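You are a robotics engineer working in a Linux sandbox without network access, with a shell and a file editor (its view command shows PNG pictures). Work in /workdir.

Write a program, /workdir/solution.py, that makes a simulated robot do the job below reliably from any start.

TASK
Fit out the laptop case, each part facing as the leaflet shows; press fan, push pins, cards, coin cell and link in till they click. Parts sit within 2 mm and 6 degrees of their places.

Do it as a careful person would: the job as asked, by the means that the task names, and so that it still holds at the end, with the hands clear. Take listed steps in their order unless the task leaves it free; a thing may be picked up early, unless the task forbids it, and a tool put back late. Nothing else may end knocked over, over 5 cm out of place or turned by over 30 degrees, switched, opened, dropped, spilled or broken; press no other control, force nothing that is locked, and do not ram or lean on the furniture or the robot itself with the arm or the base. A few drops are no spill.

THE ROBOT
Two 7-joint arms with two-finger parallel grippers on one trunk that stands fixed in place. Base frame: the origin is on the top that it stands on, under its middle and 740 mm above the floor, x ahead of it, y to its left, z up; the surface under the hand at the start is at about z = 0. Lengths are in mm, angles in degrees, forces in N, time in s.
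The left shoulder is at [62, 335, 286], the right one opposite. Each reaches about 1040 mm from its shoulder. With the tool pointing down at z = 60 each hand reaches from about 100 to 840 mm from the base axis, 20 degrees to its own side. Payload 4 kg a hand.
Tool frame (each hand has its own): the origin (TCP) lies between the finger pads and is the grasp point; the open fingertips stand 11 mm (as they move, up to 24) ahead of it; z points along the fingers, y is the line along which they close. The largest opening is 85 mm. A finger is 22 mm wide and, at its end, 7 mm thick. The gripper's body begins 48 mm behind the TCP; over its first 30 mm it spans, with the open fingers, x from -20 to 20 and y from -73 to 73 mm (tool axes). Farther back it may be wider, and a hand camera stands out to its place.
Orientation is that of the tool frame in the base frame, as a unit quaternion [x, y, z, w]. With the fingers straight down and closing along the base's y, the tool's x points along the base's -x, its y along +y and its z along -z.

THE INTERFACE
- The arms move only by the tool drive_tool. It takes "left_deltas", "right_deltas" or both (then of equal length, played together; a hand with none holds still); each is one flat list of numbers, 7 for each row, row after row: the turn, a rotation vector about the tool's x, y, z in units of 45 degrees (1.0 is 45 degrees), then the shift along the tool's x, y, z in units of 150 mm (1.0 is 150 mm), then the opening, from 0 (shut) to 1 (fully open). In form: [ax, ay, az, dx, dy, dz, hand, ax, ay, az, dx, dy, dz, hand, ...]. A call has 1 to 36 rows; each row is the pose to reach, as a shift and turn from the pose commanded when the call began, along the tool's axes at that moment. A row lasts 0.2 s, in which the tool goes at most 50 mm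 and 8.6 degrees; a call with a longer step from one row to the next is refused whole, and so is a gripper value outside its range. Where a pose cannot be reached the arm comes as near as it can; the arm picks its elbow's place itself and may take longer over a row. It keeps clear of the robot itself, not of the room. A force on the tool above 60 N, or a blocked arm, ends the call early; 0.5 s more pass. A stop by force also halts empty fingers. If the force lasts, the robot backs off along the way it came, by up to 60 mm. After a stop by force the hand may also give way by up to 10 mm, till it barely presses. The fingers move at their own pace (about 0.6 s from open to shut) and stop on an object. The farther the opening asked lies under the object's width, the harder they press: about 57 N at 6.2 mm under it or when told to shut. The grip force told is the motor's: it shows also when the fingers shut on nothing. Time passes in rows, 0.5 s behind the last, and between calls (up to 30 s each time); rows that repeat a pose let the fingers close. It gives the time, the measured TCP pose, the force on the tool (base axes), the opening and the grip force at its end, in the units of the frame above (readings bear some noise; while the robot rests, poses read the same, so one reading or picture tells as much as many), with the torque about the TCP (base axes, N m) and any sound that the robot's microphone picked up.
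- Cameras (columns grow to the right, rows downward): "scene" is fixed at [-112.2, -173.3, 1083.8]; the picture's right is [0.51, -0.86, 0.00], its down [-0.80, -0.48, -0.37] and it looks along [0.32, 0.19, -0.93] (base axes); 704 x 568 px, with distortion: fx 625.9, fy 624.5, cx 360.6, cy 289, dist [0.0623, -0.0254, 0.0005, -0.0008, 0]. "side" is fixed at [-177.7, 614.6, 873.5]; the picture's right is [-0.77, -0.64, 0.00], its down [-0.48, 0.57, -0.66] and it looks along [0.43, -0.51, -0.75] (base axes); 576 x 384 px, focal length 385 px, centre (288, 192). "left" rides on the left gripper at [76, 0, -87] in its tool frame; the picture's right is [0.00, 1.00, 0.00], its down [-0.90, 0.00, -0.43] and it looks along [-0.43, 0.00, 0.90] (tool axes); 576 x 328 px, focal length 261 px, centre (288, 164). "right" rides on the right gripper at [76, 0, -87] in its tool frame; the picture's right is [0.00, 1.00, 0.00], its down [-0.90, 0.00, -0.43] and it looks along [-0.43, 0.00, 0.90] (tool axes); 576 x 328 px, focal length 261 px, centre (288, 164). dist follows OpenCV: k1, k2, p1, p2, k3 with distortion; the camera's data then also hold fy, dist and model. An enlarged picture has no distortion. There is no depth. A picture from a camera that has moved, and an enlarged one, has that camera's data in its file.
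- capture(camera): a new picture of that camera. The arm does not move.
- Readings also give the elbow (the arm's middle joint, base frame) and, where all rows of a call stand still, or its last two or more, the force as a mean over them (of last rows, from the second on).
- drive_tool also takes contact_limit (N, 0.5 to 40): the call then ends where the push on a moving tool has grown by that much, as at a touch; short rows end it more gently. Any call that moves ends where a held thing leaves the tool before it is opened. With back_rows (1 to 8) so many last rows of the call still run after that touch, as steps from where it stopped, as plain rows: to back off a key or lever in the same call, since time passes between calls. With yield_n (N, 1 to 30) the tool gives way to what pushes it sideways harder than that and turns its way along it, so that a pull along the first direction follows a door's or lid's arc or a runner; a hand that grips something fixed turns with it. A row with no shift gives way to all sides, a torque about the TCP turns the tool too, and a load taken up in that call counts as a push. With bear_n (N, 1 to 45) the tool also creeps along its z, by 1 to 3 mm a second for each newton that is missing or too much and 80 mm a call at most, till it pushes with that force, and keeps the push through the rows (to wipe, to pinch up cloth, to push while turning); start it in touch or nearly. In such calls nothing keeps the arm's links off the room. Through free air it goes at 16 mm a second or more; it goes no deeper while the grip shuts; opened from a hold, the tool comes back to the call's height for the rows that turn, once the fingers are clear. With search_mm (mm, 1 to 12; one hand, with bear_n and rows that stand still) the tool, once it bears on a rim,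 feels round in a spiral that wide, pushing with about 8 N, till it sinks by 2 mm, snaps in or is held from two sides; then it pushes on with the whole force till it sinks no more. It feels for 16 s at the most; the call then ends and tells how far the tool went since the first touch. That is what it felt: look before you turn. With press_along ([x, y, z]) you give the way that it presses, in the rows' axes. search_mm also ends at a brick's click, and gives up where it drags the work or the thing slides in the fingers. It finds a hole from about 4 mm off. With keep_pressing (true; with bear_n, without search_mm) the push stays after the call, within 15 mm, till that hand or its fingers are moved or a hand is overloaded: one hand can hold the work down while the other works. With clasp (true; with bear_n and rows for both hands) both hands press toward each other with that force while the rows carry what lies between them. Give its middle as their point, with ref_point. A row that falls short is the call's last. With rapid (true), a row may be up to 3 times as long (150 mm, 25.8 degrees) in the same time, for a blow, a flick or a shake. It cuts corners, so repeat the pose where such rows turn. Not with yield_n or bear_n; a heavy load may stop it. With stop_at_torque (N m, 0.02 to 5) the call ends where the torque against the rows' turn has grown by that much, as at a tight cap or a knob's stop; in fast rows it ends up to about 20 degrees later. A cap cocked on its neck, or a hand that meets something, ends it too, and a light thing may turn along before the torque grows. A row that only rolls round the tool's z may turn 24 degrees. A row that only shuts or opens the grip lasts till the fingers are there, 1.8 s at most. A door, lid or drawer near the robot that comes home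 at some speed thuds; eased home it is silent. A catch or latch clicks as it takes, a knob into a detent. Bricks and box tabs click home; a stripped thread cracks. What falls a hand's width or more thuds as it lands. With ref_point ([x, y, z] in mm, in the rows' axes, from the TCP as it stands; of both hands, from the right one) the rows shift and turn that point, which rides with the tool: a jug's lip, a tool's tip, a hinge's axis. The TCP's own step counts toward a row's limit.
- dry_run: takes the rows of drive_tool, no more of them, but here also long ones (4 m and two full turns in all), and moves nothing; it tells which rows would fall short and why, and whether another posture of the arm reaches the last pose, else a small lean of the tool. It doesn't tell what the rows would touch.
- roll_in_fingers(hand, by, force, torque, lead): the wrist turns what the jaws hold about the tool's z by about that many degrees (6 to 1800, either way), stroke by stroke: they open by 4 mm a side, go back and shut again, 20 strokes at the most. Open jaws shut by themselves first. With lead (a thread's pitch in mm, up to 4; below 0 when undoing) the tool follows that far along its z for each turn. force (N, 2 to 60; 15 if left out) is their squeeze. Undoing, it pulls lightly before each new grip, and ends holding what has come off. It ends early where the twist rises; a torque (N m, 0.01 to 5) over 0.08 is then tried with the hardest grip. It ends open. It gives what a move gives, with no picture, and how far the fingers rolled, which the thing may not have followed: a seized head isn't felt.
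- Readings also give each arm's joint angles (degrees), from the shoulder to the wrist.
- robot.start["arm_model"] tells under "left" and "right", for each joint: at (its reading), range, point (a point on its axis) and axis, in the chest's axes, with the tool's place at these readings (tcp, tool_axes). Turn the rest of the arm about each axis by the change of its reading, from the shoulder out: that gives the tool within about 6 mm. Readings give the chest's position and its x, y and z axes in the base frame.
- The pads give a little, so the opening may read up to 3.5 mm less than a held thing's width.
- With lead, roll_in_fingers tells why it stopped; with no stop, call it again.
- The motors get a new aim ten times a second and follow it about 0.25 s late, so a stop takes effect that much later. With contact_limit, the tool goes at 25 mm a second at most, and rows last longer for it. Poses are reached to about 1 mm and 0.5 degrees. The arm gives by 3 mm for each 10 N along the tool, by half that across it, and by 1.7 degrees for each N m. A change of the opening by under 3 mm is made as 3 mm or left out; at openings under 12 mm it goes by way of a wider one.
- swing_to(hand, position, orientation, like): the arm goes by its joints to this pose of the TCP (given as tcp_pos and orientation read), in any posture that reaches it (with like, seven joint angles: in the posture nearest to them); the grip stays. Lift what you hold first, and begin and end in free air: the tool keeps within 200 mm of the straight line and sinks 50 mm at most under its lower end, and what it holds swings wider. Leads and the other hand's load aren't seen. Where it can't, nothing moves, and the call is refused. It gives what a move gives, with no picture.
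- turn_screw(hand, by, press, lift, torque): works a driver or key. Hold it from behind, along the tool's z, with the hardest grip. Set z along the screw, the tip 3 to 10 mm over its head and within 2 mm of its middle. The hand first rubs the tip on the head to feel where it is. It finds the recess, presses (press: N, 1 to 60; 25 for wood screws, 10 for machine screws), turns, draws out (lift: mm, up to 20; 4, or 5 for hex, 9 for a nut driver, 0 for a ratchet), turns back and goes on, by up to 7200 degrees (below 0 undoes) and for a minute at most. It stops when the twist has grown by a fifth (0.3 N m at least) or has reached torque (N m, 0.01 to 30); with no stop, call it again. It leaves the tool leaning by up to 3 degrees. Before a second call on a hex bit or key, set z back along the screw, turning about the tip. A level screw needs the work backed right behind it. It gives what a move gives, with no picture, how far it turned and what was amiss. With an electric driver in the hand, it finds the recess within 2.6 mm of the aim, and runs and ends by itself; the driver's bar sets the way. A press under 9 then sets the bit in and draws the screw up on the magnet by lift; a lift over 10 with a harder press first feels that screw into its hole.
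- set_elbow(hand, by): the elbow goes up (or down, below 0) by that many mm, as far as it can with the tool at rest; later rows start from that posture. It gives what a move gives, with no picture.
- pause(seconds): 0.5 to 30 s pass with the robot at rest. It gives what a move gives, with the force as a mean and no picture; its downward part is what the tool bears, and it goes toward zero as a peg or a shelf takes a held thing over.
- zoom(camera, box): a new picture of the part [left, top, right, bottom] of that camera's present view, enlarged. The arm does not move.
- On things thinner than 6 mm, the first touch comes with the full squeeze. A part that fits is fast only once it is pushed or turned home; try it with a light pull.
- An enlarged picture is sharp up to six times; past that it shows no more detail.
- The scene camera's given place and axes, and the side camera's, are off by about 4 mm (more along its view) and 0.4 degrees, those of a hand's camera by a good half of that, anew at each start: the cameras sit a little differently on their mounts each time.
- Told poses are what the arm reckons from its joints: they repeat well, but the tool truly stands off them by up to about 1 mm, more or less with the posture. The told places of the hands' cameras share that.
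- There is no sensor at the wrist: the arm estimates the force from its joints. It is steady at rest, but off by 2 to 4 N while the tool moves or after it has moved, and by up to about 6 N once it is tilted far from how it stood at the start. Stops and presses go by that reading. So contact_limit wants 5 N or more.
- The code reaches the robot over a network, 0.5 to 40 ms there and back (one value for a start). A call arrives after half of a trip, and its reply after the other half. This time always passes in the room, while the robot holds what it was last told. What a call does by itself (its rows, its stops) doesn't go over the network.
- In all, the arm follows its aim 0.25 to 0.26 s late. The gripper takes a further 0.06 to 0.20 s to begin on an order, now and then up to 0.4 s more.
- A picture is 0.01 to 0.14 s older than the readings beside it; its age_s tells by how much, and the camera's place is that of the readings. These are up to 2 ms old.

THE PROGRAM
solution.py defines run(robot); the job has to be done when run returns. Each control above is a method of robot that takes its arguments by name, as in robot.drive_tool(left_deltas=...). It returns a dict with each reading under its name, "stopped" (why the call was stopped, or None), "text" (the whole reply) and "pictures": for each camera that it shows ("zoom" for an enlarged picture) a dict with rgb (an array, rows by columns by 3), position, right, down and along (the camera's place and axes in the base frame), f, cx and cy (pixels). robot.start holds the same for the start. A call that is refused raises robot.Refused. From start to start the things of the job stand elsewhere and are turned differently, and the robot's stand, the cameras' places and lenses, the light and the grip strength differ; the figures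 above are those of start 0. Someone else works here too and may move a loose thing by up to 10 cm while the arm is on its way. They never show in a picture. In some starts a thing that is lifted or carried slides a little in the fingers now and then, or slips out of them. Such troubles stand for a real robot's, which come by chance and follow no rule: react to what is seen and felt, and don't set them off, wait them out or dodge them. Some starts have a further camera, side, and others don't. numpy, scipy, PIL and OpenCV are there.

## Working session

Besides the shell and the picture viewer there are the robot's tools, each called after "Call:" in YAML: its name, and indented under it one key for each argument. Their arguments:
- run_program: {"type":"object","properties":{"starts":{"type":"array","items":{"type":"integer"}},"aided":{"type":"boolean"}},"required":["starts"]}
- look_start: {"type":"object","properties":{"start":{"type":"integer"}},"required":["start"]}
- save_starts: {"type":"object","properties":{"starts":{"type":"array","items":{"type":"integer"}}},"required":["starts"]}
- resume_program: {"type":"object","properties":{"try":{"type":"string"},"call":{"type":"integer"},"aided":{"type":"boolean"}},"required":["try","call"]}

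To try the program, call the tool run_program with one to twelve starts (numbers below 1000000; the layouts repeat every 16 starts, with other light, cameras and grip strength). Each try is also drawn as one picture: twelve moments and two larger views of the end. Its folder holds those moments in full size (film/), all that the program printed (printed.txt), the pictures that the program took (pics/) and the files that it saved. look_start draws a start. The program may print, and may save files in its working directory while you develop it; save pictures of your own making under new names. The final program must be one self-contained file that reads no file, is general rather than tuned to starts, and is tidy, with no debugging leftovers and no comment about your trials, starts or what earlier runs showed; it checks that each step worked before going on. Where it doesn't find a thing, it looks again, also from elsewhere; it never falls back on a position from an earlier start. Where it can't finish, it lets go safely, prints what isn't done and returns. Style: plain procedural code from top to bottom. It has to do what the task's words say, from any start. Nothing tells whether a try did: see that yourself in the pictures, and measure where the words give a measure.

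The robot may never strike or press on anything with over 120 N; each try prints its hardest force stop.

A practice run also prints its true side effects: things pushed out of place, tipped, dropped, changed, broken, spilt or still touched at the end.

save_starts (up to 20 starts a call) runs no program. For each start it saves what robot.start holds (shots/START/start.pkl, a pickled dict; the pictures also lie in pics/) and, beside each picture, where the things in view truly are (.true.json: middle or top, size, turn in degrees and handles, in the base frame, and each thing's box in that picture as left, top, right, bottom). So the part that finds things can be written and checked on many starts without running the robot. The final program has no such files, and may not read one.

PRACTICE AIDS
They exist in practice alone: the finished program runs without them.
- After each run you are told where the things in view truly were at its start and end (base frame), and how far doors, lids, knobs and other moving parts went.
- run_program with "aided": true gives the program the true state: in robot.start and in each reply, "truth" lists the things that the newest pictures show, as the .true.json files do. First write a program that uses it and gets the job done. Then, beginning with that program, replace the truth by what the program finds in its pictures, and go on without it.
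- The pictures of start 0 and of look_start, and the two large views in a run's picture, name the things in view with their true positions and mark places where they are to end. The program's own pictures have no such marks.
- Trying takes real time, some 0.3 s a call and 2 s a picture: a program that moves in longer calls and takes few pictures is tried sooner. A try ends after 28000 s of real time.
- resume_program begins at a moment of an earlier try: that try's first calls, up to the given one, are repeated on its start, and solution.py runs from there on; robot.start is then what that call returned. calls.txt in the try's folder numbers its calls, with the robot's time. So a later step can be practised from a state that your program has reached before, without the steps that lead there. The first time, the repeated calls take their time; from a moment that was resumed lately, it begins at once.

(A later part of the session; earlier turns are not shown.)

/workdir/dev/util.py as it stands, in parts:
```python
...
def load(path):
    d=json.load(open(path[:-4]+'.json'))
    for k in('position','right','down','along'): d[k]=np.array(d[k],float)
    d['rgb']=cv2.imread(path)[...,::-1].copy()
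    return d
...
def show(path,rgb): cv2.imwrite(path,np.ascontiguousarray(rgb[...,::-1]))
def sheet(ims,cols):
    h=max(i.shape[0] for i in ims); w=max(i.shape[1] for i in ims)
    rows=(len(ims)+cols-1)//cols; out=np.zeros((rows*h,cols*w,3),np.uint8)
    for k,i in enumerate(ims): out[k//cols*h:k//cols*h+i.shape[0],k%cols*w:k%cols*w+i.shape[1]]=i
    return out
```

View /tmp/a.png

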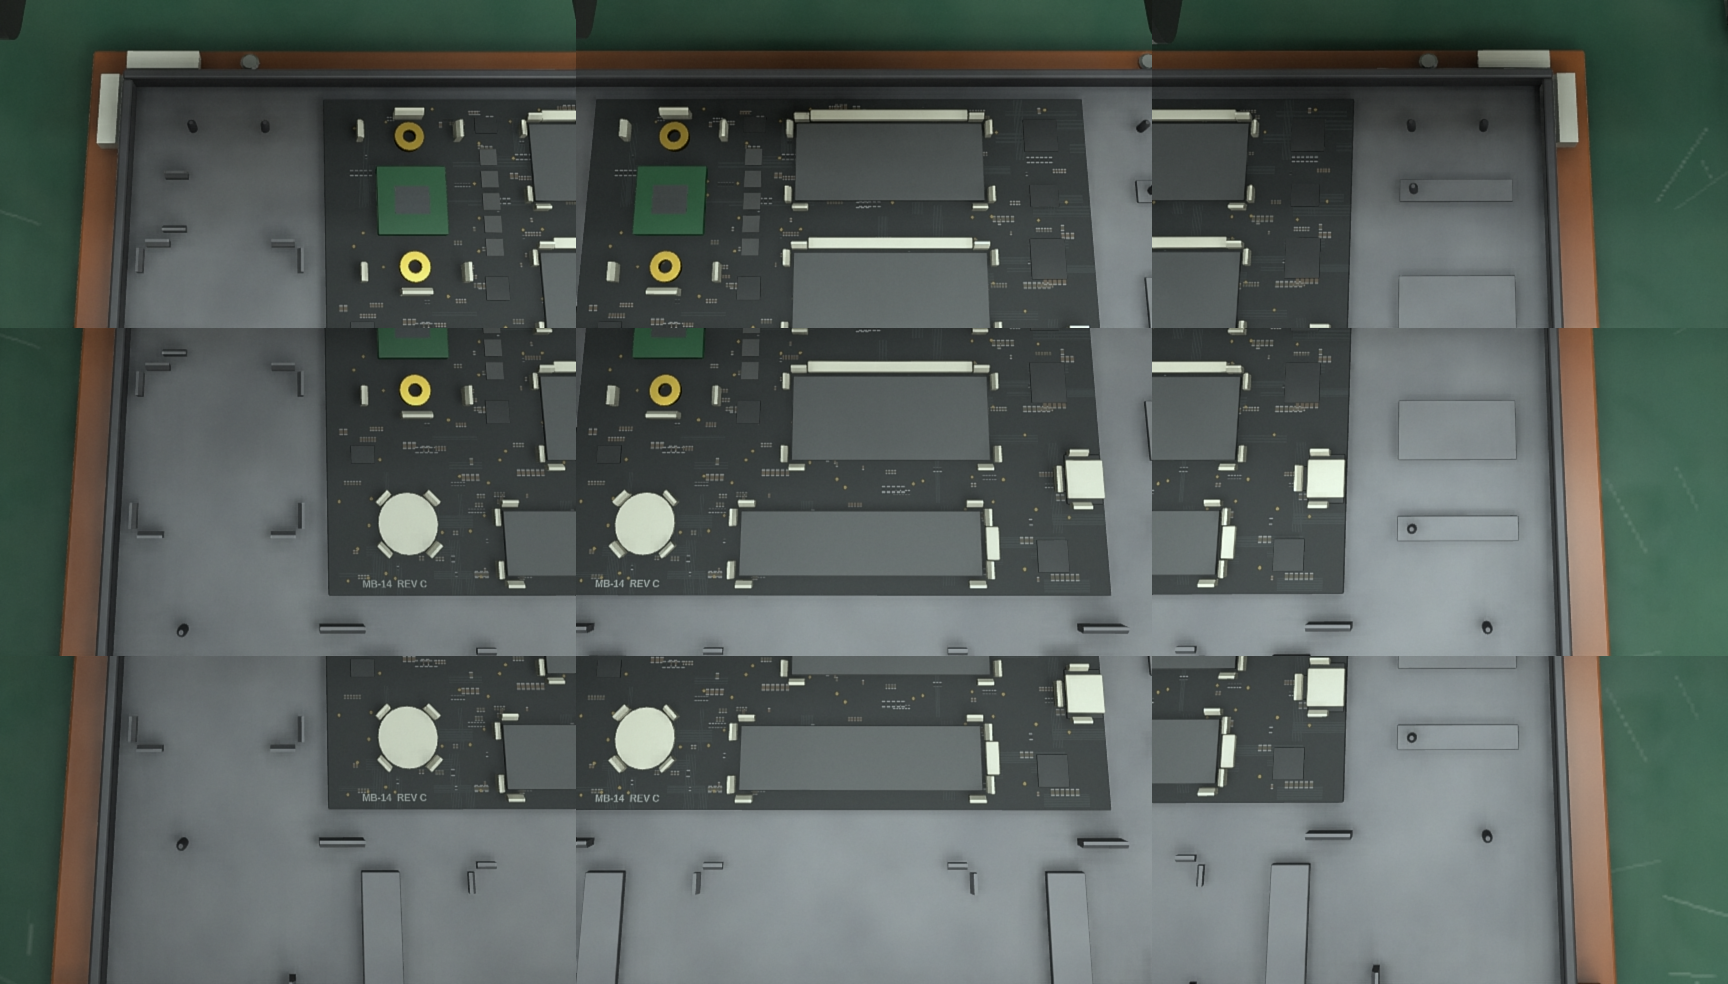

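```bash
cd /workdir; cat > dev/kin.py <<'E'
import numpy as np, cv2, pickle
from scipy.spatial.transform import Rotation as Rot

S = {}
DOWN = np.diag([-1.0, 1.0, -1.0])
CAMERA_AT = np.array([76.0, 0.0, -87.0])


def turn(axis, degrees):
    return cv2.Rodrigues(np.asarray(axis, float) * np.radians(degrees))[0]


def rx(a): return turn((1, 0, 0), a)
def ry(a): return turn((0, 1, 0), a)
def rz(a): return turn((0, 0, 1), a)


def rotvec(R):
    return Rot.from_matrix(R).as_rotvec(degrees=True)


def frame(R=np.eye(3), p=(0, 0, 0)):
    T = np.eye(4)
    T[:3, :3], T[:3, 3] = R, p
    return T


def shift(x, y, z):
    return frame(p=(x, y, z))


inv = np.linalg.inv


def apply(T, P):
    return np.asarray(P, float) @ T[:3, :3].T + T[:3, 3]


def init(robot):
    S.update(robot=robot, now=robot.start, grip={'left': 1.0, 'right': 1.0}, arm=robot.start['arm_model'],
             chest=np.array(robot.start['chest position'], float))


def tool(hand):
    now = S['now']
    return frame(Rot.from_quat(now[hand + '_orientation']).as_matrix(), now[hand + '_tcp_pos'])


def joints(hand):
    return np.array(S['now'][hand + '_joint angles'], float)


def forward(hand, q):
    arm = S['arm'][hand]
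    T, points, axes = shift(*S['chest']), [], []
    for at, point, axis, angle in zip(arm['at'], arm['point'], arm['axis'], q):
        points.append(apply(T, point))
        axes.append(T[:3, :3] @ axis)
        R = turn(np.array(axis) / np.linalg.norm(axis), angle - at)
        T = T @ frame(R, point - R @ point)
    return T @ frame(np.array(arm['tool_axes']).T, arm['tcp']), np.array(points), np.array(axes)


def solve(hand, T, q, free=(0, 1, 3, 4, 5, 6)):
    q, free = np.array(q, float), list(free)
    for _ in range(40):
        at, points, axes = forward(hand, q)
        miss = np.r_[(T[:3, 3] - at[:3, 3]) / 300, cv2.Rodrigues(T[:3, :3] @ at[:3, :3].T)[0].ravel()]
        if np.abs(miss).max() < 2e-3:
            return q
        J = np.c_[np.cross(axes, at[:3, 3] - points) / 300, axes].T[:, free]
        step = J.T @ np.linalg.solve(J @ J.T + 1e-3 * np.eye(6), miss)
        q[free] += np.degrees(step * min(1, 0.5 / np.abs(step).max()))
    return None


def posture(hand, T, swivel=0.0):
    side = 1 if hand == 'left' else -1
    wrist = apply(T, (0, 0, -310))
    azimuth = np.degrees(np.arctan2(wrist[1] - 330 * side, wrist[0] - 60))
    yaw = np.degrees(np.arctan2(-T[0, 1], T[1, 1]))
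    q = solve(hand, T, [-side * azimuth, 30, swivel, 100, 0, 50, (side * (azimuth - yaw)) % 360 - 180])
    if q is None:
        return None
    q = (q + 180) % 360 - 180
    if abs(q[4]) > 90:
        q[4:] = (np.array([q[4] + 180, -q[5], q[6] + 180]) + 180) % 360 - 180
    return q


def slack(hand, q):
    limits = np.array(S['arm'][hand]['range'])
    return -1e3 if q is None else min((q - limits[:, 0]).min(), (limits[:, 1] - q).min())


def between(A, B, way=0, step=40.0, angle=7.5):
    """Poses from A to B: a straight line, a lean, and a roll about the tool's z (way adds whole turns)."""
    D = A[:3, :3].T @ B[:3, :3]
    roll = np.degrees(np.arctan2(D[1, 0] - D[0, 1], D[0, 0] + D[1, 1]))
    lean = rotvec(D @ rz(-roll))
    roll += 360 * way
    n = max(1, int(np.ceil(max(np.linalg.norm(B[:3, 3] - A[:3, 3]) / step, np.hypot(roll, np.linalg.norm(lean)) / angle))))
    return [frame(A[:3, :3] @ turn(lean, t) @ rz(roll * t), A[:3, 3] + t * (B[:3, 3] - A[:3, 3])) for t in np.arange(1, n + 1) / n]


def route(hand, T):
    best = None
    for way in (0, -1, 1):
        poses, q, least = between(tool(hand), T, way), joints(hand), 1e3
        for pose in poses:
            q = solve(hand, pose, q)
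            least = min(least, slack(hand, q))
            if q is None:
                break
        if least > 0:
            return poses
        if best is None or least > best[0]:
            best = least, poses
    return best[1]


def play(hand, poses, grip=None, **options):
    if grip is not None:
        S['grip'][hand] = grip
    for k in range(0, len(poses), 36):
        back, rows = inv(tool(hand)), []
        for pose in poses[k:k + 36]:
            D = back @ pose
            rows += [*(rotvec(D[:3, :3]) / 45), *(D[:3, 3] / 150), S['grip'][hand]]
        S['now'] = S['robot'].drive_tool(**{hand + '_deltas': [float(v) for v in rows]}, **options)
        if S['now']['stopped']:
            break
    return S['now']


def move(hand, T, grip=None, **options):
    return play(hand, route(hand, T), grip, **options)


def swing(hand, T, swivel=0.0):
    q = posture(hand, T, swivel)
    S['now'] = S['robot'].swing_to(hand=hand, position=T[:3, 3].tolist(), orientation=Rot.from_matrix(T[:3, :3]).as_quat().tolist(), like=q.tolist())
    return S['now']


def down(p, yaw=180, tilt=0):
    return frame(rz(yaw) @ ry(tilt) @ DOWN, p)
def zoom(cam,box):
    return S['robot'].zoom(camera=cam,box=[float(b) for b in box])['pictures']['zoom']
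def cap(cam):
    return S['robot'].capture(camera=cam)['pictures'][cam]
def proj(pic,P):
    d=np.asarray(P,float)-pic['position']
    z=d@pic['along']
    return np.stack([pic['cx']+pic['f']*(d@pic['right'])/z,pic['cy']+pic['f']*(d@pic['down'])/z],-1)
def aimpose(P,dist,yaw,tilt=0,off=0):
    R=rz(yaw)@ry(tilt)@DOWN
    a=np.radians(25.46-off)
    d=R@np.array([-np.sin(a),0,np.cos(a)])
    return frame(R,np.array(P)-d*dist-R@CAMERA_AT)
def zat(h,P,k):
    c=apply(inv(tool(h)),P)-CAMERA_AT
    a=np.radians(25.46); z=c@[-np.sin(a),0,np.cos(a)]
    u,v=288+261.4*c[1]/z,164+261.4*(c@[-np.cos(a),0,-np.sin(a)])/z
    w,hh=288/k,164/k
    u=np.clip(u,w,576-w); v=np.clip(v,hh,328-hh)
    return zoom(h,[u-w,v-hh,u+w,v+hh])
E
python3 - <<'E'
import sys; sys.path.insert(0,'/workdir/dev')
from kin import *
import time
class R: start=pickle.load(open('/workdir/shots/0/start.pkl','rb'))
init(R)
np.set_printoptions(precision=1,suppress=True)
for h in('left','right'):
    print(forward(h,joints(h))[0]-tool(h))
    s=1 if h=='left' else -1
    for p,y,t in (((300,100,50),0,0),((300,100,50),180,0),((300,100,50),90,0),((300,500,50),180,0),((186,352,20),180,0),((186,352,20),180,-15),((186,352,20),180,15),((186,352,20),90,0),((600,330,10),180,70),((6,153,10),70,0),((39,162,5),83,-20),((43,212,5),82,-25)):
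        t0=time.time(); q=posture(h,down((p[0],p[1]*s,p[2]),y*s,t)); print(h,p,y,t,q,round(slack(h,q)),round(time.time()-t0,3))
E
```

```text
[[ 0.   0.   0.   0.2]
 [ 0.  -0.  -0.   0.1]
 [-0.  -0.  -0.  -0.3]
 [ 0.   0.   0.   0. ]]
left (300, 100, 50) 0 0 [ 43.5  30.2   0.  127.2   0.   22.7 136.5] 18 0.002
left (300, 100, 50) 180 0 [ 43.5  30.2   0.  127.2   0.   22.7 -43.5] 18 0.001
left (300, 100, 50) 90 0 [ 43.5  30.2   0.  127.2   0.   22.7  46.5] 18 0.001
left (300, 500, 50) 180 0 [-35.6  27.8   0.  134.    0.   18.2  35.6] 11 0.001
left (186, 352, 20) 180 0 [-10.5  39.1   0.  166.8  -0.  -25.9  10.6] -22 0.002
left (186, 352, 20) 180 -15 [ -6.5  34.7   0.  151.1  10.7   9.2  -4.2] -6 0.001
left (186, 352, 20) 180 15 None -1000 0.01
left (186, 352, 20) 90 0 [-10.5  39.1   0.  166.8  -0.  -25.9 100.6] -22 0.001
left (600, 330, 10) 180 70 [  -0.3   76.     0.   134.3    0.3 -100.4    0.2] 11 0.002
left (6, 153, 10) 70 0 [106.5  35.5   0.  155.4  -0.  -10.9   3.5] -10 0.001
left (39, 162, 5) 83 -20 [ 96.8  39.6   0.  139.1   0.2  21.3   0. ] 6 0.001
left (43, 212, 5) 82 -25 [ 97.8  42.1   0.  143.8   0.3  19.2  -0.1] 1 0.001
[[-0.  -0.  -0.  -0.5]
 [-0.   0.  -0.  -0.2]
 [ 0.  -0.  -0.  -0. ]
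 [ 0.   0.   0.   0. ]]
right (300, 100, 50) 0 0 [ 43.6  30.2   0.  127.2  -0.   22.7 136.5] 18 0.001
right (300, 100, 50) 180 0 [ 43.5  30.2   0.  127.2  -0.   22.7 -43.5] 18 0.001
right (300, 100, 50) 90 0 [ 43.5  30.2   0.  127.2  -0.   22.7  46.5] 18 0.001
right (300, 500, 50) 180 0 [-35.5  27.8   0.  134.   -0.   18.2  35.6] 11 0.001
right (186, 352, 20) 180 0 [-10.5  39.2   0.  166.8   0.  -26.   10.5] -22 0.001
right (186, 352, 20) 180 -15 [ -6.5  34.7   0.  151.1  10.6   9.2  -4.2] -6 0.002
right (186, 352, 20) 180 15 None -1000 0.01
right (186, 352, 20) 90 0 [-10.4  39.2   0.  166.8   0.  -26.  100.4] -22 0.002
right (600, 330, 10) 180 70 [  -0.3   76.1    0.   134.3    0.3 -100.4    0.2] 11 0.003
right (6, 153, 10) 70 0 [106.5  35.5   0.  155.4   0.  -10.9   3.5] -10 0.002
right (39, 162, 5) 83 -20 [ 96.8  39.6   0.  139.1   0.2  21.3   0. ] 6 0.001
right (43, 212, 5) 82 -25 [ 97.7  42.    0.  143.7   0.3  19.2  -0.1] 1 0.001
```

```bash
cd /workdir; cat > dev/e4.py <<'E'
def goto(h,T):
    q=posture(h,T)
    if slack(h,q)<2: return False
    r=move(h,T)
    if np.abs(tool(h)-T).max()>3: print('short',r['text'][-300:]); return False
    return True
def park(h):
    s=1 if h=='left' else -1
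    swing(h,down((250,s*640,330),180))
def run(robot):
    init(robot)
    log=[]
    tr=robot.start['truth']
    print(type(tr), str(tr)[:300])
    tr={(t['name'],tuple(t['centre'])):t for t in (tr if isinstance(tr,list) else tr['things'])}
    st=round(robot.start['left_tcp_pos'][0])
    def rec(tag,h,P,k):
        log.append(dict(tag=tag,hand=h,pic=zat(h,P,k) if k>1 else cap(h),tool=tool(h),q=joints(h),open=S['now'][h+'_opening']))
    if st==455:
        C=np.array([239,40,10.])
        park('left'); h='right'
        swing(h,down((300,0,300),180))
        for yaw,tilt,dist in ((180,0,190),(90,0,190),(270,0,190),(0,0,190),(180,15,200)):
            goto(h,down((300,0,250),yaw))
            for i,dy in enumerate((120,40,-40,-120)):
                for dx in ((-70,0,70) if i%2 else (70,0,-70)):
                    P=C+[dx,dy,0]
                    T=aimpose(P,dist,yaw,tilt,0)
                    if T[0,3]>360 or not goto(h,T): print('skip',yaw,dx,dy); continue
                    rec(('case',yaw,tilt,dx,dy),h,P,3 if yaw%180==0 else 2.6)
    else:
        h='right' if st==536 else 'left'
        park('left' if h=='right' else 'right')
        swing(h,down((300,0,300),180))
        things=[t for t in tr.values() if (t['centre'][1]>-100)==(h=='right') and h=='right' or h=='left' and t['centre'][1]<100]
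        if h=='left': things+=[dict(name='link',centre=[240,-160,16],size=[44,14,6]),dict(name='holder',centre=[185,-150,10],size=[60,14,6])]
        for yaw,tilt in ((180,0),(90,0),(270,0),(0,0),(180,20)):
            goto(h,down((300,0,250),yaw))
            for t in things:
                L=max(t['size'])
                for e in ([0] if L<150 else [-70,0,70]):
                    P=np.array(t['centre'])+[0,e,0]
                    T=aimpose(P,175,yaw,tilt,0)
                    if tilt and P[0]>370: continue
                    if not goto(h,T): print('skip',yaw,t['name']); continue
                    k=np.clip(min(576,328*1.3 if yaw%180 else 576)/(261/175*(min(L,100)+22)),1.5,6)
                    rec((t['name'],yaw,tilt,tuple(P)),h,P,k)
        goto(h,down((300,0,250),180))
        P=np.array([200,100,6.]) if h=='right' else np.array([270,-150,6.])
        goto(h,down(P+[0,0,60]))
        for g in (1,.8,.5,.3,.15,0):
            play(h,[tool(h)]*5,g)
            rec(('fingers',g),h,P,1)
            o=S['now'][h+'_opening']
            for s in (-1,1): rec(('finger',g,s),h,apply(tool(h),(0,s*o/2,5)),4)
    pickle.dump(log,open('log.pkl','wb'))
E
cat dev/kin.py dev/e4.py > solution.py
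```

```text
(no output)
```

Call:
run_program:
  starts: [0,5,1]
  aided: true

```text
start 0: the program ran to its end; ended at 109 s after 127 calls; force stops 0; side effects: none; picture: runs/006_start0/film.png
truly, at the start (base frame, mm): blue touchpad board middle [419.0, -238.0, 15.0], turned -88.0 degrees; long battery pack middle [410.0, 402.0, 16.0], turned -92.0 degrees; laptop speaker middle [218.0, 501.0, 18.0], turned -92.0 degrees; lid hinge middle [240.0, 350.0, 18.0], turned -92.0 degrees; laptop speaker middle [216.0, 445.0, 18.0], turned -92.0 degrees; lid hinge middle [186.0, 352.0, 18.0], turned -92.0 degrees; copper heat sink middle [6.0, 153.0, 6.0], turned 76.0 degrees; green port board middle [400.0, -373.0, 17.0], turned -88.0 degrees; cooling fan middle [319.0, 329.0, 18.0], turned -92.0 degrees; push pin middle [391.0, -96.0, 6.0], turned 44.0 degrees; push pin middle [380.0, -427.0, 6.0], turned -64.0 degrees; green memory module middle [349.0, -232.0, 15.0], turned -88.0 degrees; green memory module middle [285.0, -234.0, 15.0], turned 92.0 degrees; red storage card middle [224.0, -242.0, 15.0], turned -88.0 degrees; coin cell middle [304.0, -390.0, 15.0], turned -88.0 degrees; radio card middle [302.0, -328.0, 15.0], turned -88.0 degrees
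truly, at the end (base frame, mm): blue touchpad board middle [419.0, -238.0, 15.0], turned -88.0 degrees; long battery pack middle [410.0, 402.0, 16.0], turned -92.0 degrees; laptop speaker middle [218.0, 501.0, 18.0], turned -92.0 degrees; lid hinge middle [240.0, 350.0, 18.0], turned -92.0 degrees; laptop speaker middle [216.0, 445.0, 18.0], turned -92.0 degrees; lid hinge middle [186.0, 352.0, 18.0], turned -92.0 degrees; copper heat sink middle [6.0, 153.0, 6.0], turned 76.0 degrees; green port board middle [400.0, -373.0, 17.0], turned -88.0 degrees; cooling fan middle [319.0, 329.0, 18.0], turned -92.0 degrees; push pin middle [391.0, -96.0, 6.0], turned 44.0 degrees; push pin middle [380.0, -427.0, 6.0], turned -64.0 degrees; green memory module middle [349.0, -232.0, 15.0], turned -88.0 degrees; green memory module middle [285.0, -234.0, 15.0], turned 92.0 degrees; red storage card middle [224.0, -242.0, 15.0], turned -88.0 degrees; radio card middle [302.0, -328.0, 15.0], turned -88.0 degrees; orange link connector middle [243.0, -360.0, 16.0], turned -88.0 degrees
<class 'list'> [{'name': 'blue touchpad board', 'centre': [419.0, -238.0, 15.0], 'size': [84.0, 40.0, 3.0], 'yaw': -88.0, 'tilt': 0, 'foot_top_z': [13.0, 16.0]}, {'name': 'long battery pack', 'centre': [410.0, 402.0, 16.0], 'size': [208.0, 54.0, 6.0], 'yaw': -92.0, 'tilt': 0, 'foot_top_z': [13.0, 19.0]}, {'name':

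start 5: the program ran to its end; ended at 107 s after 120 calls; force stops 0; side effects: none; picture: runs/006_start5/film.png
truly, at the start (base frame, mm): blue touchpad board middle [346.0, -514.0, 15.0], turned -91.0 degrees; long battery pack middle [342.0, 146.0, 16.0], turned -92.0 degrees; laptop speaker middle [149.0, 244.0, 18.0], turned -92.0 degrees; lid hinge middle [172.0, 93.0, 18.0], turned -92.0 degrees; laptop speaker middle [148.0, 188.0, 18.0], turned -92.0 degrees; lid hinge middle [118.0, 95.0, 18.0], turned -92.0 degrees; copper heat sink middle [256.0, 193.0, 16.0], turned -92.0 degrees; green port board middle [322.0, -648.0, 17.0], turned -91.0 degrees; cooling fan middle [252.0, 73.0, 18.0], turned -92.0 degrees; push pin middle [532.0, -433.0, 6.0], turned 109.0 degrees; push pin middle [490.0, -386.0, 6.0], turned 110.0 degrees; green memory module middle [277.0, -506.0, 15.0], turned -91.0 degrees; green memory module middle [213.0, -505.0, 15.0], turned 89.0 degrees; red storage card middle [151.0, -510.0, 15.0], turned -91.0 degrees; coin cell middle [225.0, -661.0, 15.0], turned -91.0 degrees; radio card middle [226.0, -599.0, 15.0], turned -91.0 degrees
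truly, at the end (base frame, mm): blue touchpad board middle [346.0, -514.0, 15.0], turned -91.0 degrees; long battery pack middle [342.0, 146.0, 16.0], turned -92.0 degrees; laptop speaker middle [149.0, 244.0, 18.0], turned -92.0 degrees; lid hinge middle [172.0, 93.0, 18.0], turned -92.0 degrees; laptop speaker middle [148.0, 188.0, 18.0], turned -92.0 degrees; lid hinge middle [118.0, 95.0, 18.0], turned -92.0 degrees; copper heat sink middle [256.0, 193.0, 16.0], turned -92.0 degrees; green port board middle [322.0, -648.0, 17.0], turned -91.0 degrees; cooling fan middle [252.0, 73.0, 18.0], turned -92.0 degrees; push pin middle [532.0, -433.0, 6.0], turned 109.0 degrees; push pin middle [490.0, -386.0, 6.0], turned 110.0 degrees; green memory module middle [277.0, -506.0, 15.0], turned -91.0 degrees; green memory module middle [213.0, -505.0, 15.0], turned 89.0 degrees; red storage card middle [151.0, -510.0, 15.0], turned -91.0 degrees; coin cell middle [225.0, -661.0, 15.0], turned -91.0 degrees; radio card middle [226.0, -599.0, 15.0], turned -91.0 degrees
<class 'list'> [{'name': 'blue touchpad board', 'centre': [346.0, -514.0, 15.0], 'size': [84.0, 40.0, 3.0], 'yaw': -91.0, 'tilt': 0, 'foot_top_z': [13.0, 16.0]}, {'name': 'long battery pack', 'centre': [342.0, 146.0, 16.0], 'size': [208.0, 54.0, 6.0], 'yaw': -92.0, 'tilt': 0, 'foot_top_z': [13.0, 19.0]}, {'name': 
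short rm would meet the other arm; short by 10.0 mm and 0.0 degrees)
right joints allow a turn about the tool's z of: [210.0, 0.0]
the left forearm leant on something, up to 8 N
chest position: [0.0, -0.0, 285.9]
chest axes: [[1.0, 0.0, -0.0001], [0.0, 1.0, 0.0001], [0.0001, -0.0001, 1.0]]
stops so far: 1
skip 270 laptop speaker
short the arm would meet the other arm; short by 21.0 mm and 0.0 degrees)
right joints allow a turn about the tool's z of: [10.0, -110.0]
the left forearm leant on something, up to 8 N
chest position: [0.0, -0.0, 285.9]
chest axes: [[1.0, 0.0, 0.0], [0.0, 1.0, 0.0001], [0.0, -0.0001, 1.0]]
stops so far: 1
skip 0 laptop speaker
short rm would meet the other arm; short by 18.0 mm and 0.0 degrees)
right joints allow a turn about the tool's z of: [0.0, -60.0]
the left forearm leant on something, up to 8 N
chest position: [0.0, -0.0, 285.9]
chest axes: [[1.0, 0.0, -0.0001], [0.0, 1.0, 0.0001], [0.0001, -0.0001, 1.0]]
stops so far: 1
skip 180 laptop speaker

start 1: the program ran to its end; ended at 120 s after 127 calls; force stops 0; side effects: none; picture: runs/006_start1/film.png
truly, at the start (base frame, mm): blue touchpad board middle [432.0, -53.0, 15.0], turned -90.0 degrees; long battery pack middle [345.0, 567.0, 16.0], turned -78.0 degrees; laptop speaker middle [134.0, 616.0, 18.0], turned -78.0 degrees; lid hinge middle [192.0, 475.0, 18.0], turned -78.0 degrees; laptop speaker middle [146.0, 561.0, 18.0], turned -78.0 degrees; lid hinge middle [139.0, 464.0, 18.0], turned -78.0 degrees; copper heat sink middle [250.0, 592.0, 16.0], turned -78.0 degrees; green port board middle [408.0, -187.0, 17.0], turned -90.0 degrees; cooling fan middle [275.0, 474.0, 18.0], turned -78.0 degrees; push pin middle [437.0, -259.0, 6.0], turned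 41.0 degrees; push pin middle [494.0, -294.0, 6.0], turned -26.0 degrees; green memory module middle [363.0, -44.0, 15.0], turned -90.0 degrees; green memory module middle [299.0, -44.0, 15.0], turned 90.0 degrees; red storage card middle [237.0, -49.0, 15.0], turned -90.0 degrees; coin cell middle [312.0, -200.0, 15.0], turned -90.0 degrees; radio card middle [312.0, -138.0, 15.0], turned -90.0 degrees
truly, at the end (base frame, mm): blue touchpad board middle [432.0, -53.0, 15.0], turned -90.0 degrees; long battery pack middle [345.0, 567.0, 16.0], turned -78.0 degrees; laptop speaker middle [134.0, 616.0, 18.0], turned -78.0 degrees; lid hinge middle [192.0, 475.0, 18.0], turned -78.0 degrees; laptop speaker middle [146.0, 561.0, 18.0], turned -78.0 degrees; lid hinge middle [139.0, 464.0, 18.0], turned -78.0 degrees; copper heat sink middle [250.0, 592.0, 16.0], turned -78.0 degrees; green port board middle [408.0, -187.0, 17.0], turned -90.0 degrees; cooling fan middle [275.0, 474.0, 18.0], turned -78.0 degrees; push pin middle [437.0, -259.0, 6.0], turned 41.0 degrees; push pin middle [494.0, -294.0, 6.0], turned -26.0 degrees; green memory module middle [363.0, -44.0, 15.0], turned -90.0 degrees; green memory module middle [299.0, -44.0, 15.0], turned 90.0 degrees; red storage card middle [237.0, -49.0, 15.0], turned -90.0 degrees; coin cell middle [312.0, -200.0, 15.0], turned -90.0 degrees; radio card middle [312.0, -138.0, 15.0], turned -90.0 degrees
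<class 'list'> [{'name': 'blue touchpad board', 'centre': [432.0, -53.0, 15.0], 'size': [84.0, 40.0, 3.0], 'yaw': -90.0, 'tilt': 0, 'foot_top_z': [13.0, 16.0]}, {'name': 'long battery pack', 'centre': [345.0, 567.0, 16.0], 'size': [208.0, 54.0, 6.0], 'yaw': -78.0, 'tilt': 0, 'foot_top_z': [13.0, 19.0]}, {'name': '
skip 180 push pin
skip 90 push pin
skip 270 push pin
skip 0 push pin
```

```bash
cd /workdir; ls runs
```

```text
002_start0
003_start0
005_start0
006_start0
006_start1
006_start5
```

```bash
cd /workdir; python3 -c "
import sys; sys.path.insert(0,'dev')
from util import *
f=sorted(glob.glob('runs/006_start5/film/*.png')); print(f)
show('/tmp/a.png',sheet([cv2.imread(f[i])[...,::-1] for i in (1,8)],2))
L=pickle.load(open('runs/006_start5/log.pkl','rb'))
for i,l in enumerate(L): print(i,l['tag'][:3],end='; ')
"; cat runs/006_start5/printed.txt | cut -c1-250 | head -8
```

```text
['runs/006_start5/film/00_0s.png', 'runs/006_start5/film/01_15s.png', 'runs/006_start5/film/02_21s.png', 'runs/006_start5/film/03_33s.png', 'runs/006_start5/film/04_48s.png', 'runs/006_start5/film/05_53s.png', 'runs/006_start5/film/06_64s.png', 'runs/006_start5/film/07_70s.png', 'runs/006_start5/film/08_83s.png', 'runs/006_start5/film/09_96s.png', 'runs/006_start5/film/10_101s.png', 'runs/006_start5/film/11_107s.png']
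0 ('long battery pack', 180, 0); 1 ('long battery pack', 180, 0); 2 ('long battery pack', 180, 0); 3 ('laptop speaker', 180, 0); 4 ('lid hinge', 180, 0); 5 ('laptop speaker', 180, 0); 6 ('lid hinge', 180, 0); 7 ('copper heat sink', 180, 0); 8 ('cooling fan', 180, 0); 9 ('long battery pack', 90, 0); 10 ('long battery pack', 90, 0); 11 ('long battery pack', 90, 0); 12 ('laptop speaker', 90, 0); 13 ('lid hinge', 90, 0); 14 ('laptop speaker', 90, 0); 15 ('lid hinge', 90, 0); 16 ('copper heat sink', 90, 0); 17 ('cooling fan', 90, 0); 18 ('long battery pack', 270, 0); 19 ('long battery pack', 270, 0); 20 ('long battery pack', 270, 0); 21 ('lid hinge', 270, 0); 22 ('laptop speaker', 270, 0); 23 ('lid hinge', 270, 0); 24 ('copper heat sink', 270, 0); 25 ('cooling fan', 270, 0); 26 ('long battery pack', 0, 0); 27 ('long battery pack', 0, 0); 28 ('long battery pack', 0, 0); 29 ('lid hinge', 0, 0); 30 ('laptop speaker', 0, 0); 31 ('lid hinge', 0, 0); 32 ('copper heat sink', 0, 0); 33 ('cooling fan', 0, 0); 34 ('long battery pack', 180, 20); 35 ('long battery pack', 180, 20); 36 ('long battery pack', 180, 20); 37 ('lid hinge', 180, 20); 38 ('laptop speaker', 180, 20); 39 ('lid hinge', 180, 20); 40 ('copper heat sink', 180, 20); 41 ('cooling fan', 180, 20); 42 ('fingers', 1); 43 ('finger', 1, -1); 44 ('finger', 1, 1); 45 ('fingers', 0.8); 46 ('finger', 0.8, -1); 47 ('finger', 0.8, 1); 48 ('fingers', 0.5); 49 ('finger', 0.5, -1); 50 ('finger', 0.5, 1); 51 ('fingers', 0.3); 52 ('finger', 0.3, -1); 53 ('finger', 0.3, 1); 54 ('fingers', 0.15); 55 ('finger', 0.15, -1); 56 ('finger', 0.15, 1); 57 ('fingers', 0); 58 ('finger', 0, -1); 59 ('finger', 0, 1); <class 'list'> [{'name': 'blue touchpad board', 'centre': [346.0, -514.0, 15.0], 'size': [84.0, 40.0, 3.0], 'yaw': -91.0, 'tilt': 0, 'foot_top_z':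 [13.0, 16.0]}, {'name': 'long battery pack', 'centre': [342.0, 146.0, 16.0], 'size': [208.0, 54.0, 6.0]
short rm would meet the other arm; short by 10.0 mm and 0.0 degrees)
right joints allow a turn about the tool's z of: [210.0, 0.0]
the left forearm leant on something, up to 8 N
chest position: [0.0, -0.0, 285.9]
chest axes: [[1.0, 0.0, -0.0001], [0.0, 1.0, 0.0001], [0.0001, -0.0001, 1.0]]
stops so far: 1
skip 270 laptop speaker
```

View /tmp/a.png

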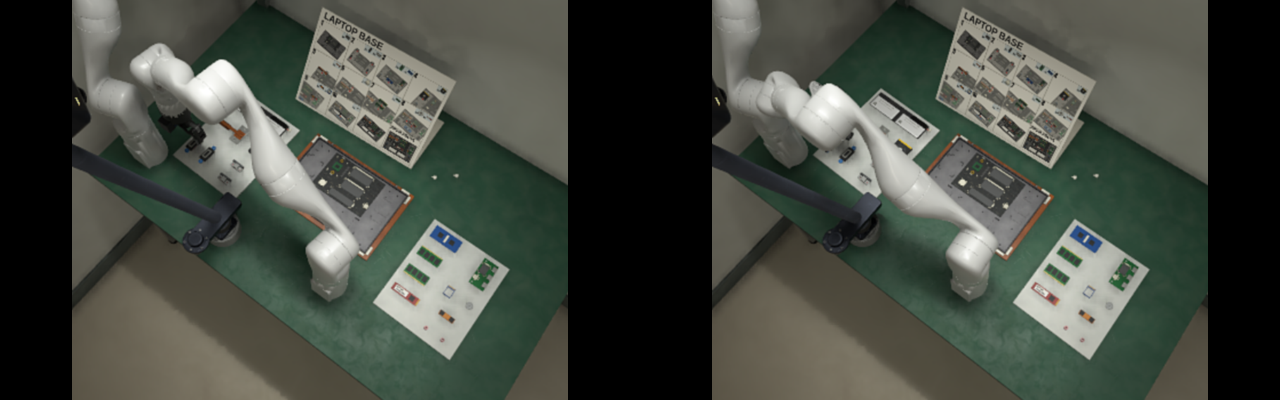

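```bash
cd /workdir; cat > /tmp/o.py <<'E'
import sys; sys.path.insert(0,'dev')
from util import *
ims=[]
k=4.5
X,Y=np.meshgrid(np.arange(850,-300,-k),np.arange(1000,-1000,-k),indexing='ij')
P=np.dstack([X,Y,0*X])
for s in range(16):
    acc=[]
    for ss in (s,s+16):
        d=pickle.load(open(f'shots/{ss}/start.pkl','rb'))['pictures']
        for c in ('scene','side'):
            uv=proj(d[c],P).astype(np.float32)
            im=cv2.remap(d[c]['rgb'],uv[...,0],uv[...,1],cv2.INTER_LINEAR).astype(float)
            acc.append(im)
    acc=np.array(acc)
    g=acc[...,1]/(acc[...,0]+acc[...,2]+20)
    out=acc[0].copy(); 
    for a,gg in zip(acc[1:],g[1:]):
        og=out[...,1]/(out[...,0]+out[...,2]+20)
        m=(out.sum(-1)==0)|((gg>0.6)&(og<0.55)); out[m]=a[m]
    out=np.clip(out*1.3,0,255).astype(np.uint8)
    for x in range(-200,900,200): out[int((850-x)/k),::6]=(255,255,0)
    for y in range(-800,900,200): out[::6,int((1000-y)/k)]=(255,255,0)
    for y in (330,-330,0): cv2.circle(out,(int((1000-y)/k),int((850-(60 if y else 0))/k)),10,(255,0,0),1)
    cv2.putText(out,str(s),(5,20),0,.7,(255,0,0),2)
    ims.append(out)
show('/tmp/a.png',sheet(ims,4))
E
python3 /tmp/o.py
```

```text
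(no output)
```

View /tmp/a.png

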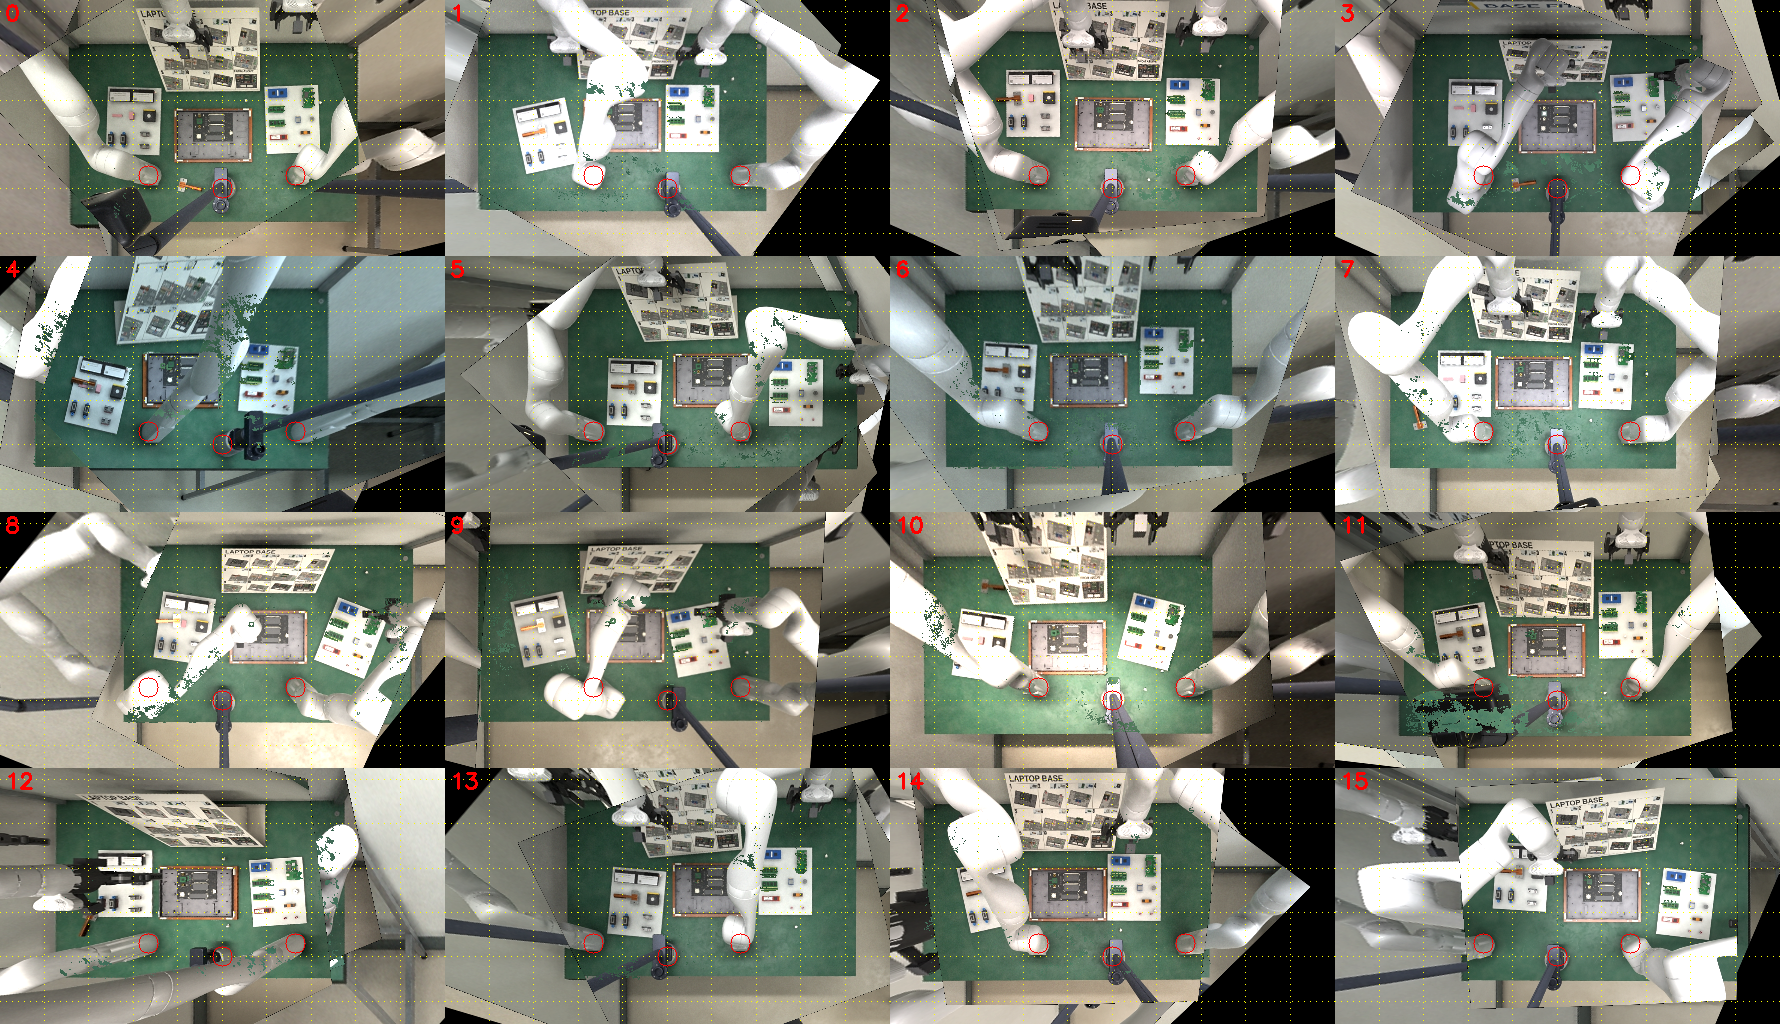

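```bash
cd /workdir; python3 -c "
import sys; sys.path.insert(0,'dev')
from util import *
L=pickle.load(open('runs/006_start5/log.pkl','rb'))
show('/tmp/a.png',sheet([L[i]['pic']['rgb'] for i in (5,14,38, 6,15,39, 7,16,40, 8,17,41)],3))
"
```

```text
(no output)
```

View /tmp/a.png

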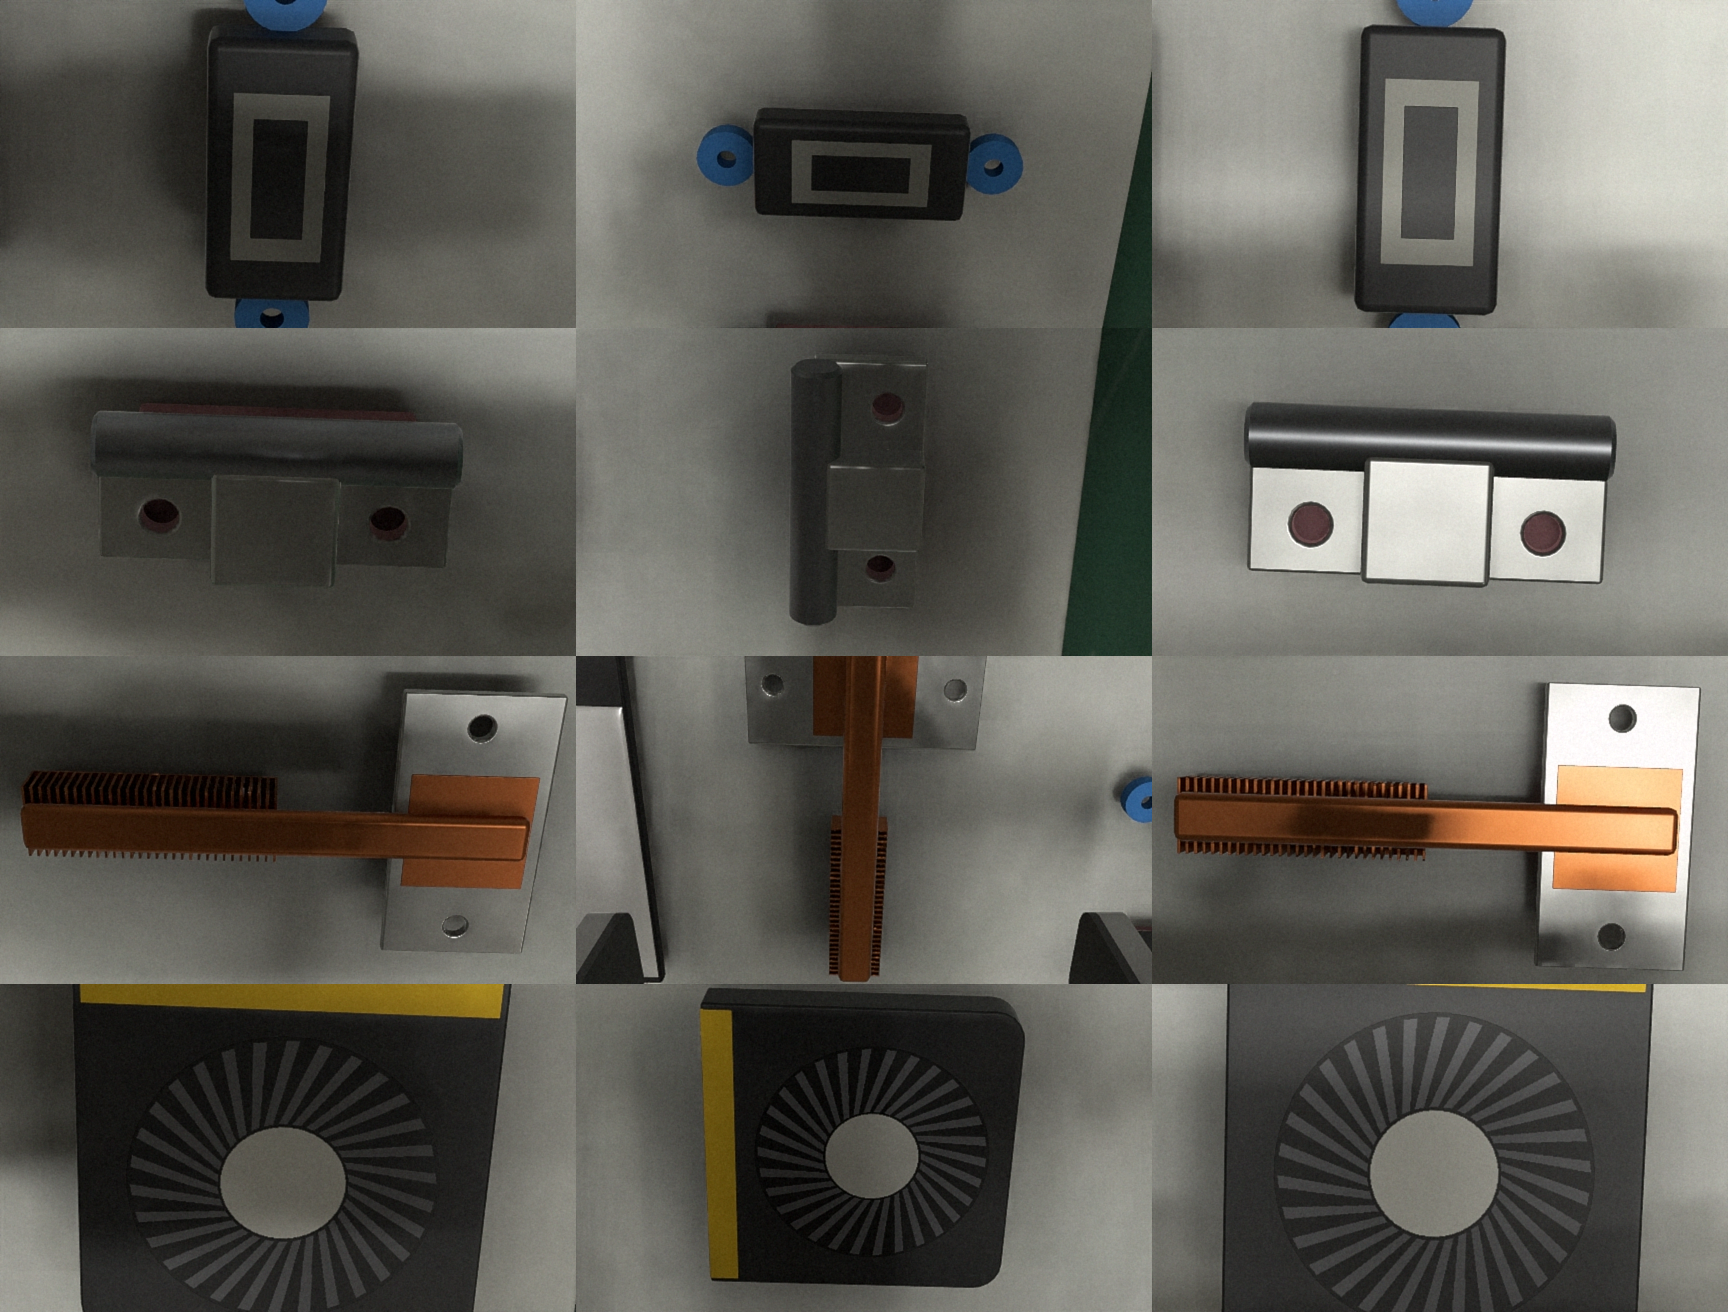

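```bash
cd /workdir; python3 -c "
import sys; sys.path.insert(0,'dev')
from util import *
L=pickle.load(open('runs/006_start1/log.pkl','rb'))
print([(i,l['tag'][0][:14],*l['tag'][1:3]) for i,l in enumerate(L)][:46])
ids=[i for i,l in enumerate(L) if l['tag'][1]==90]
show('/tmp/a.png',sheet([L[i]['pic']['rgb'] for i in ids],3))
ids=[i for i,l in enumerate(L) if l['tag'][0][:6]=='finger' and l['tag'][1] in (1,.3,0)]
print([L[i]['open'] for i in ids])
show('/tmp/b.png',sheet([L[i]['pic']['rgb'] for i in ids],3))
"
```

```text
[(0, 'blue touchpad ', 180, 0), (1, 'green port boa', 180, 0), (2, 'push pin', 180, 0), (3, 'green memory m', 180, 0), (4, 'green memory m', 180, 0), (5, 'red storage ca', 180, 0), (6, 'coin cell', 180, 0), (7, 'radio card', 180, 0), (8, 'link', 180, 0), (9, 'holder', 180, 0), (10, 'blue touchpad ', 90, 0), (11, 'green port boa', 90, 0), (12, 'push pin', 90, 0), (13, 'green memory m', 90, 0), (14, 'green memory m', 90, 0), (15, 'red storage ca', 90, 0), (16, 'coin cell', 90, 0), (17, 'radio card', 90, 0), (18, 'link', 90, 0), (19, 'holder', 90, 0), (20, 'blue touchpad ', 270, 0), (21, 'green port boa', 270, 0), (22, 'push pin', 270, 0), (23, 'green memory m', 270, 0), (24, 'green memory m', 270, 0), (25, 'red storage ca', 270, 0), (26, 'coin cell', 270, 0), (27, 'radio card', 270, 0), (28, 'link', 270, 0), (29, 'holder', 270, 0), (30, 'blue touchpad ', 0, 0), (31, 'green port boa', 0, 0), (32, 'push pin', 0, 0), (33, 'green memory m', 0, 0), (34, 'green memory m', 0, 0), (35, 'red storage ca', 0, 0), (36, 'coin cell', 0, 0), (37, 'radio card', 0, 0), (38, 'link', 0, 0), (39, 'holder', 0, 0), (40, 'green memory m', 180, 20), (41, 'green memory m', 180, 20), (42, 'red storage ca', 180, 20), (43, 'coin cell', 180, 20), (44, 'radio card', 180, 20), (45, 'link',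 180, 20)]
[85.2, 85.2, 85.2, 25.2, 25.2, 25.2, 0.0, 0.0, 0.0]
```

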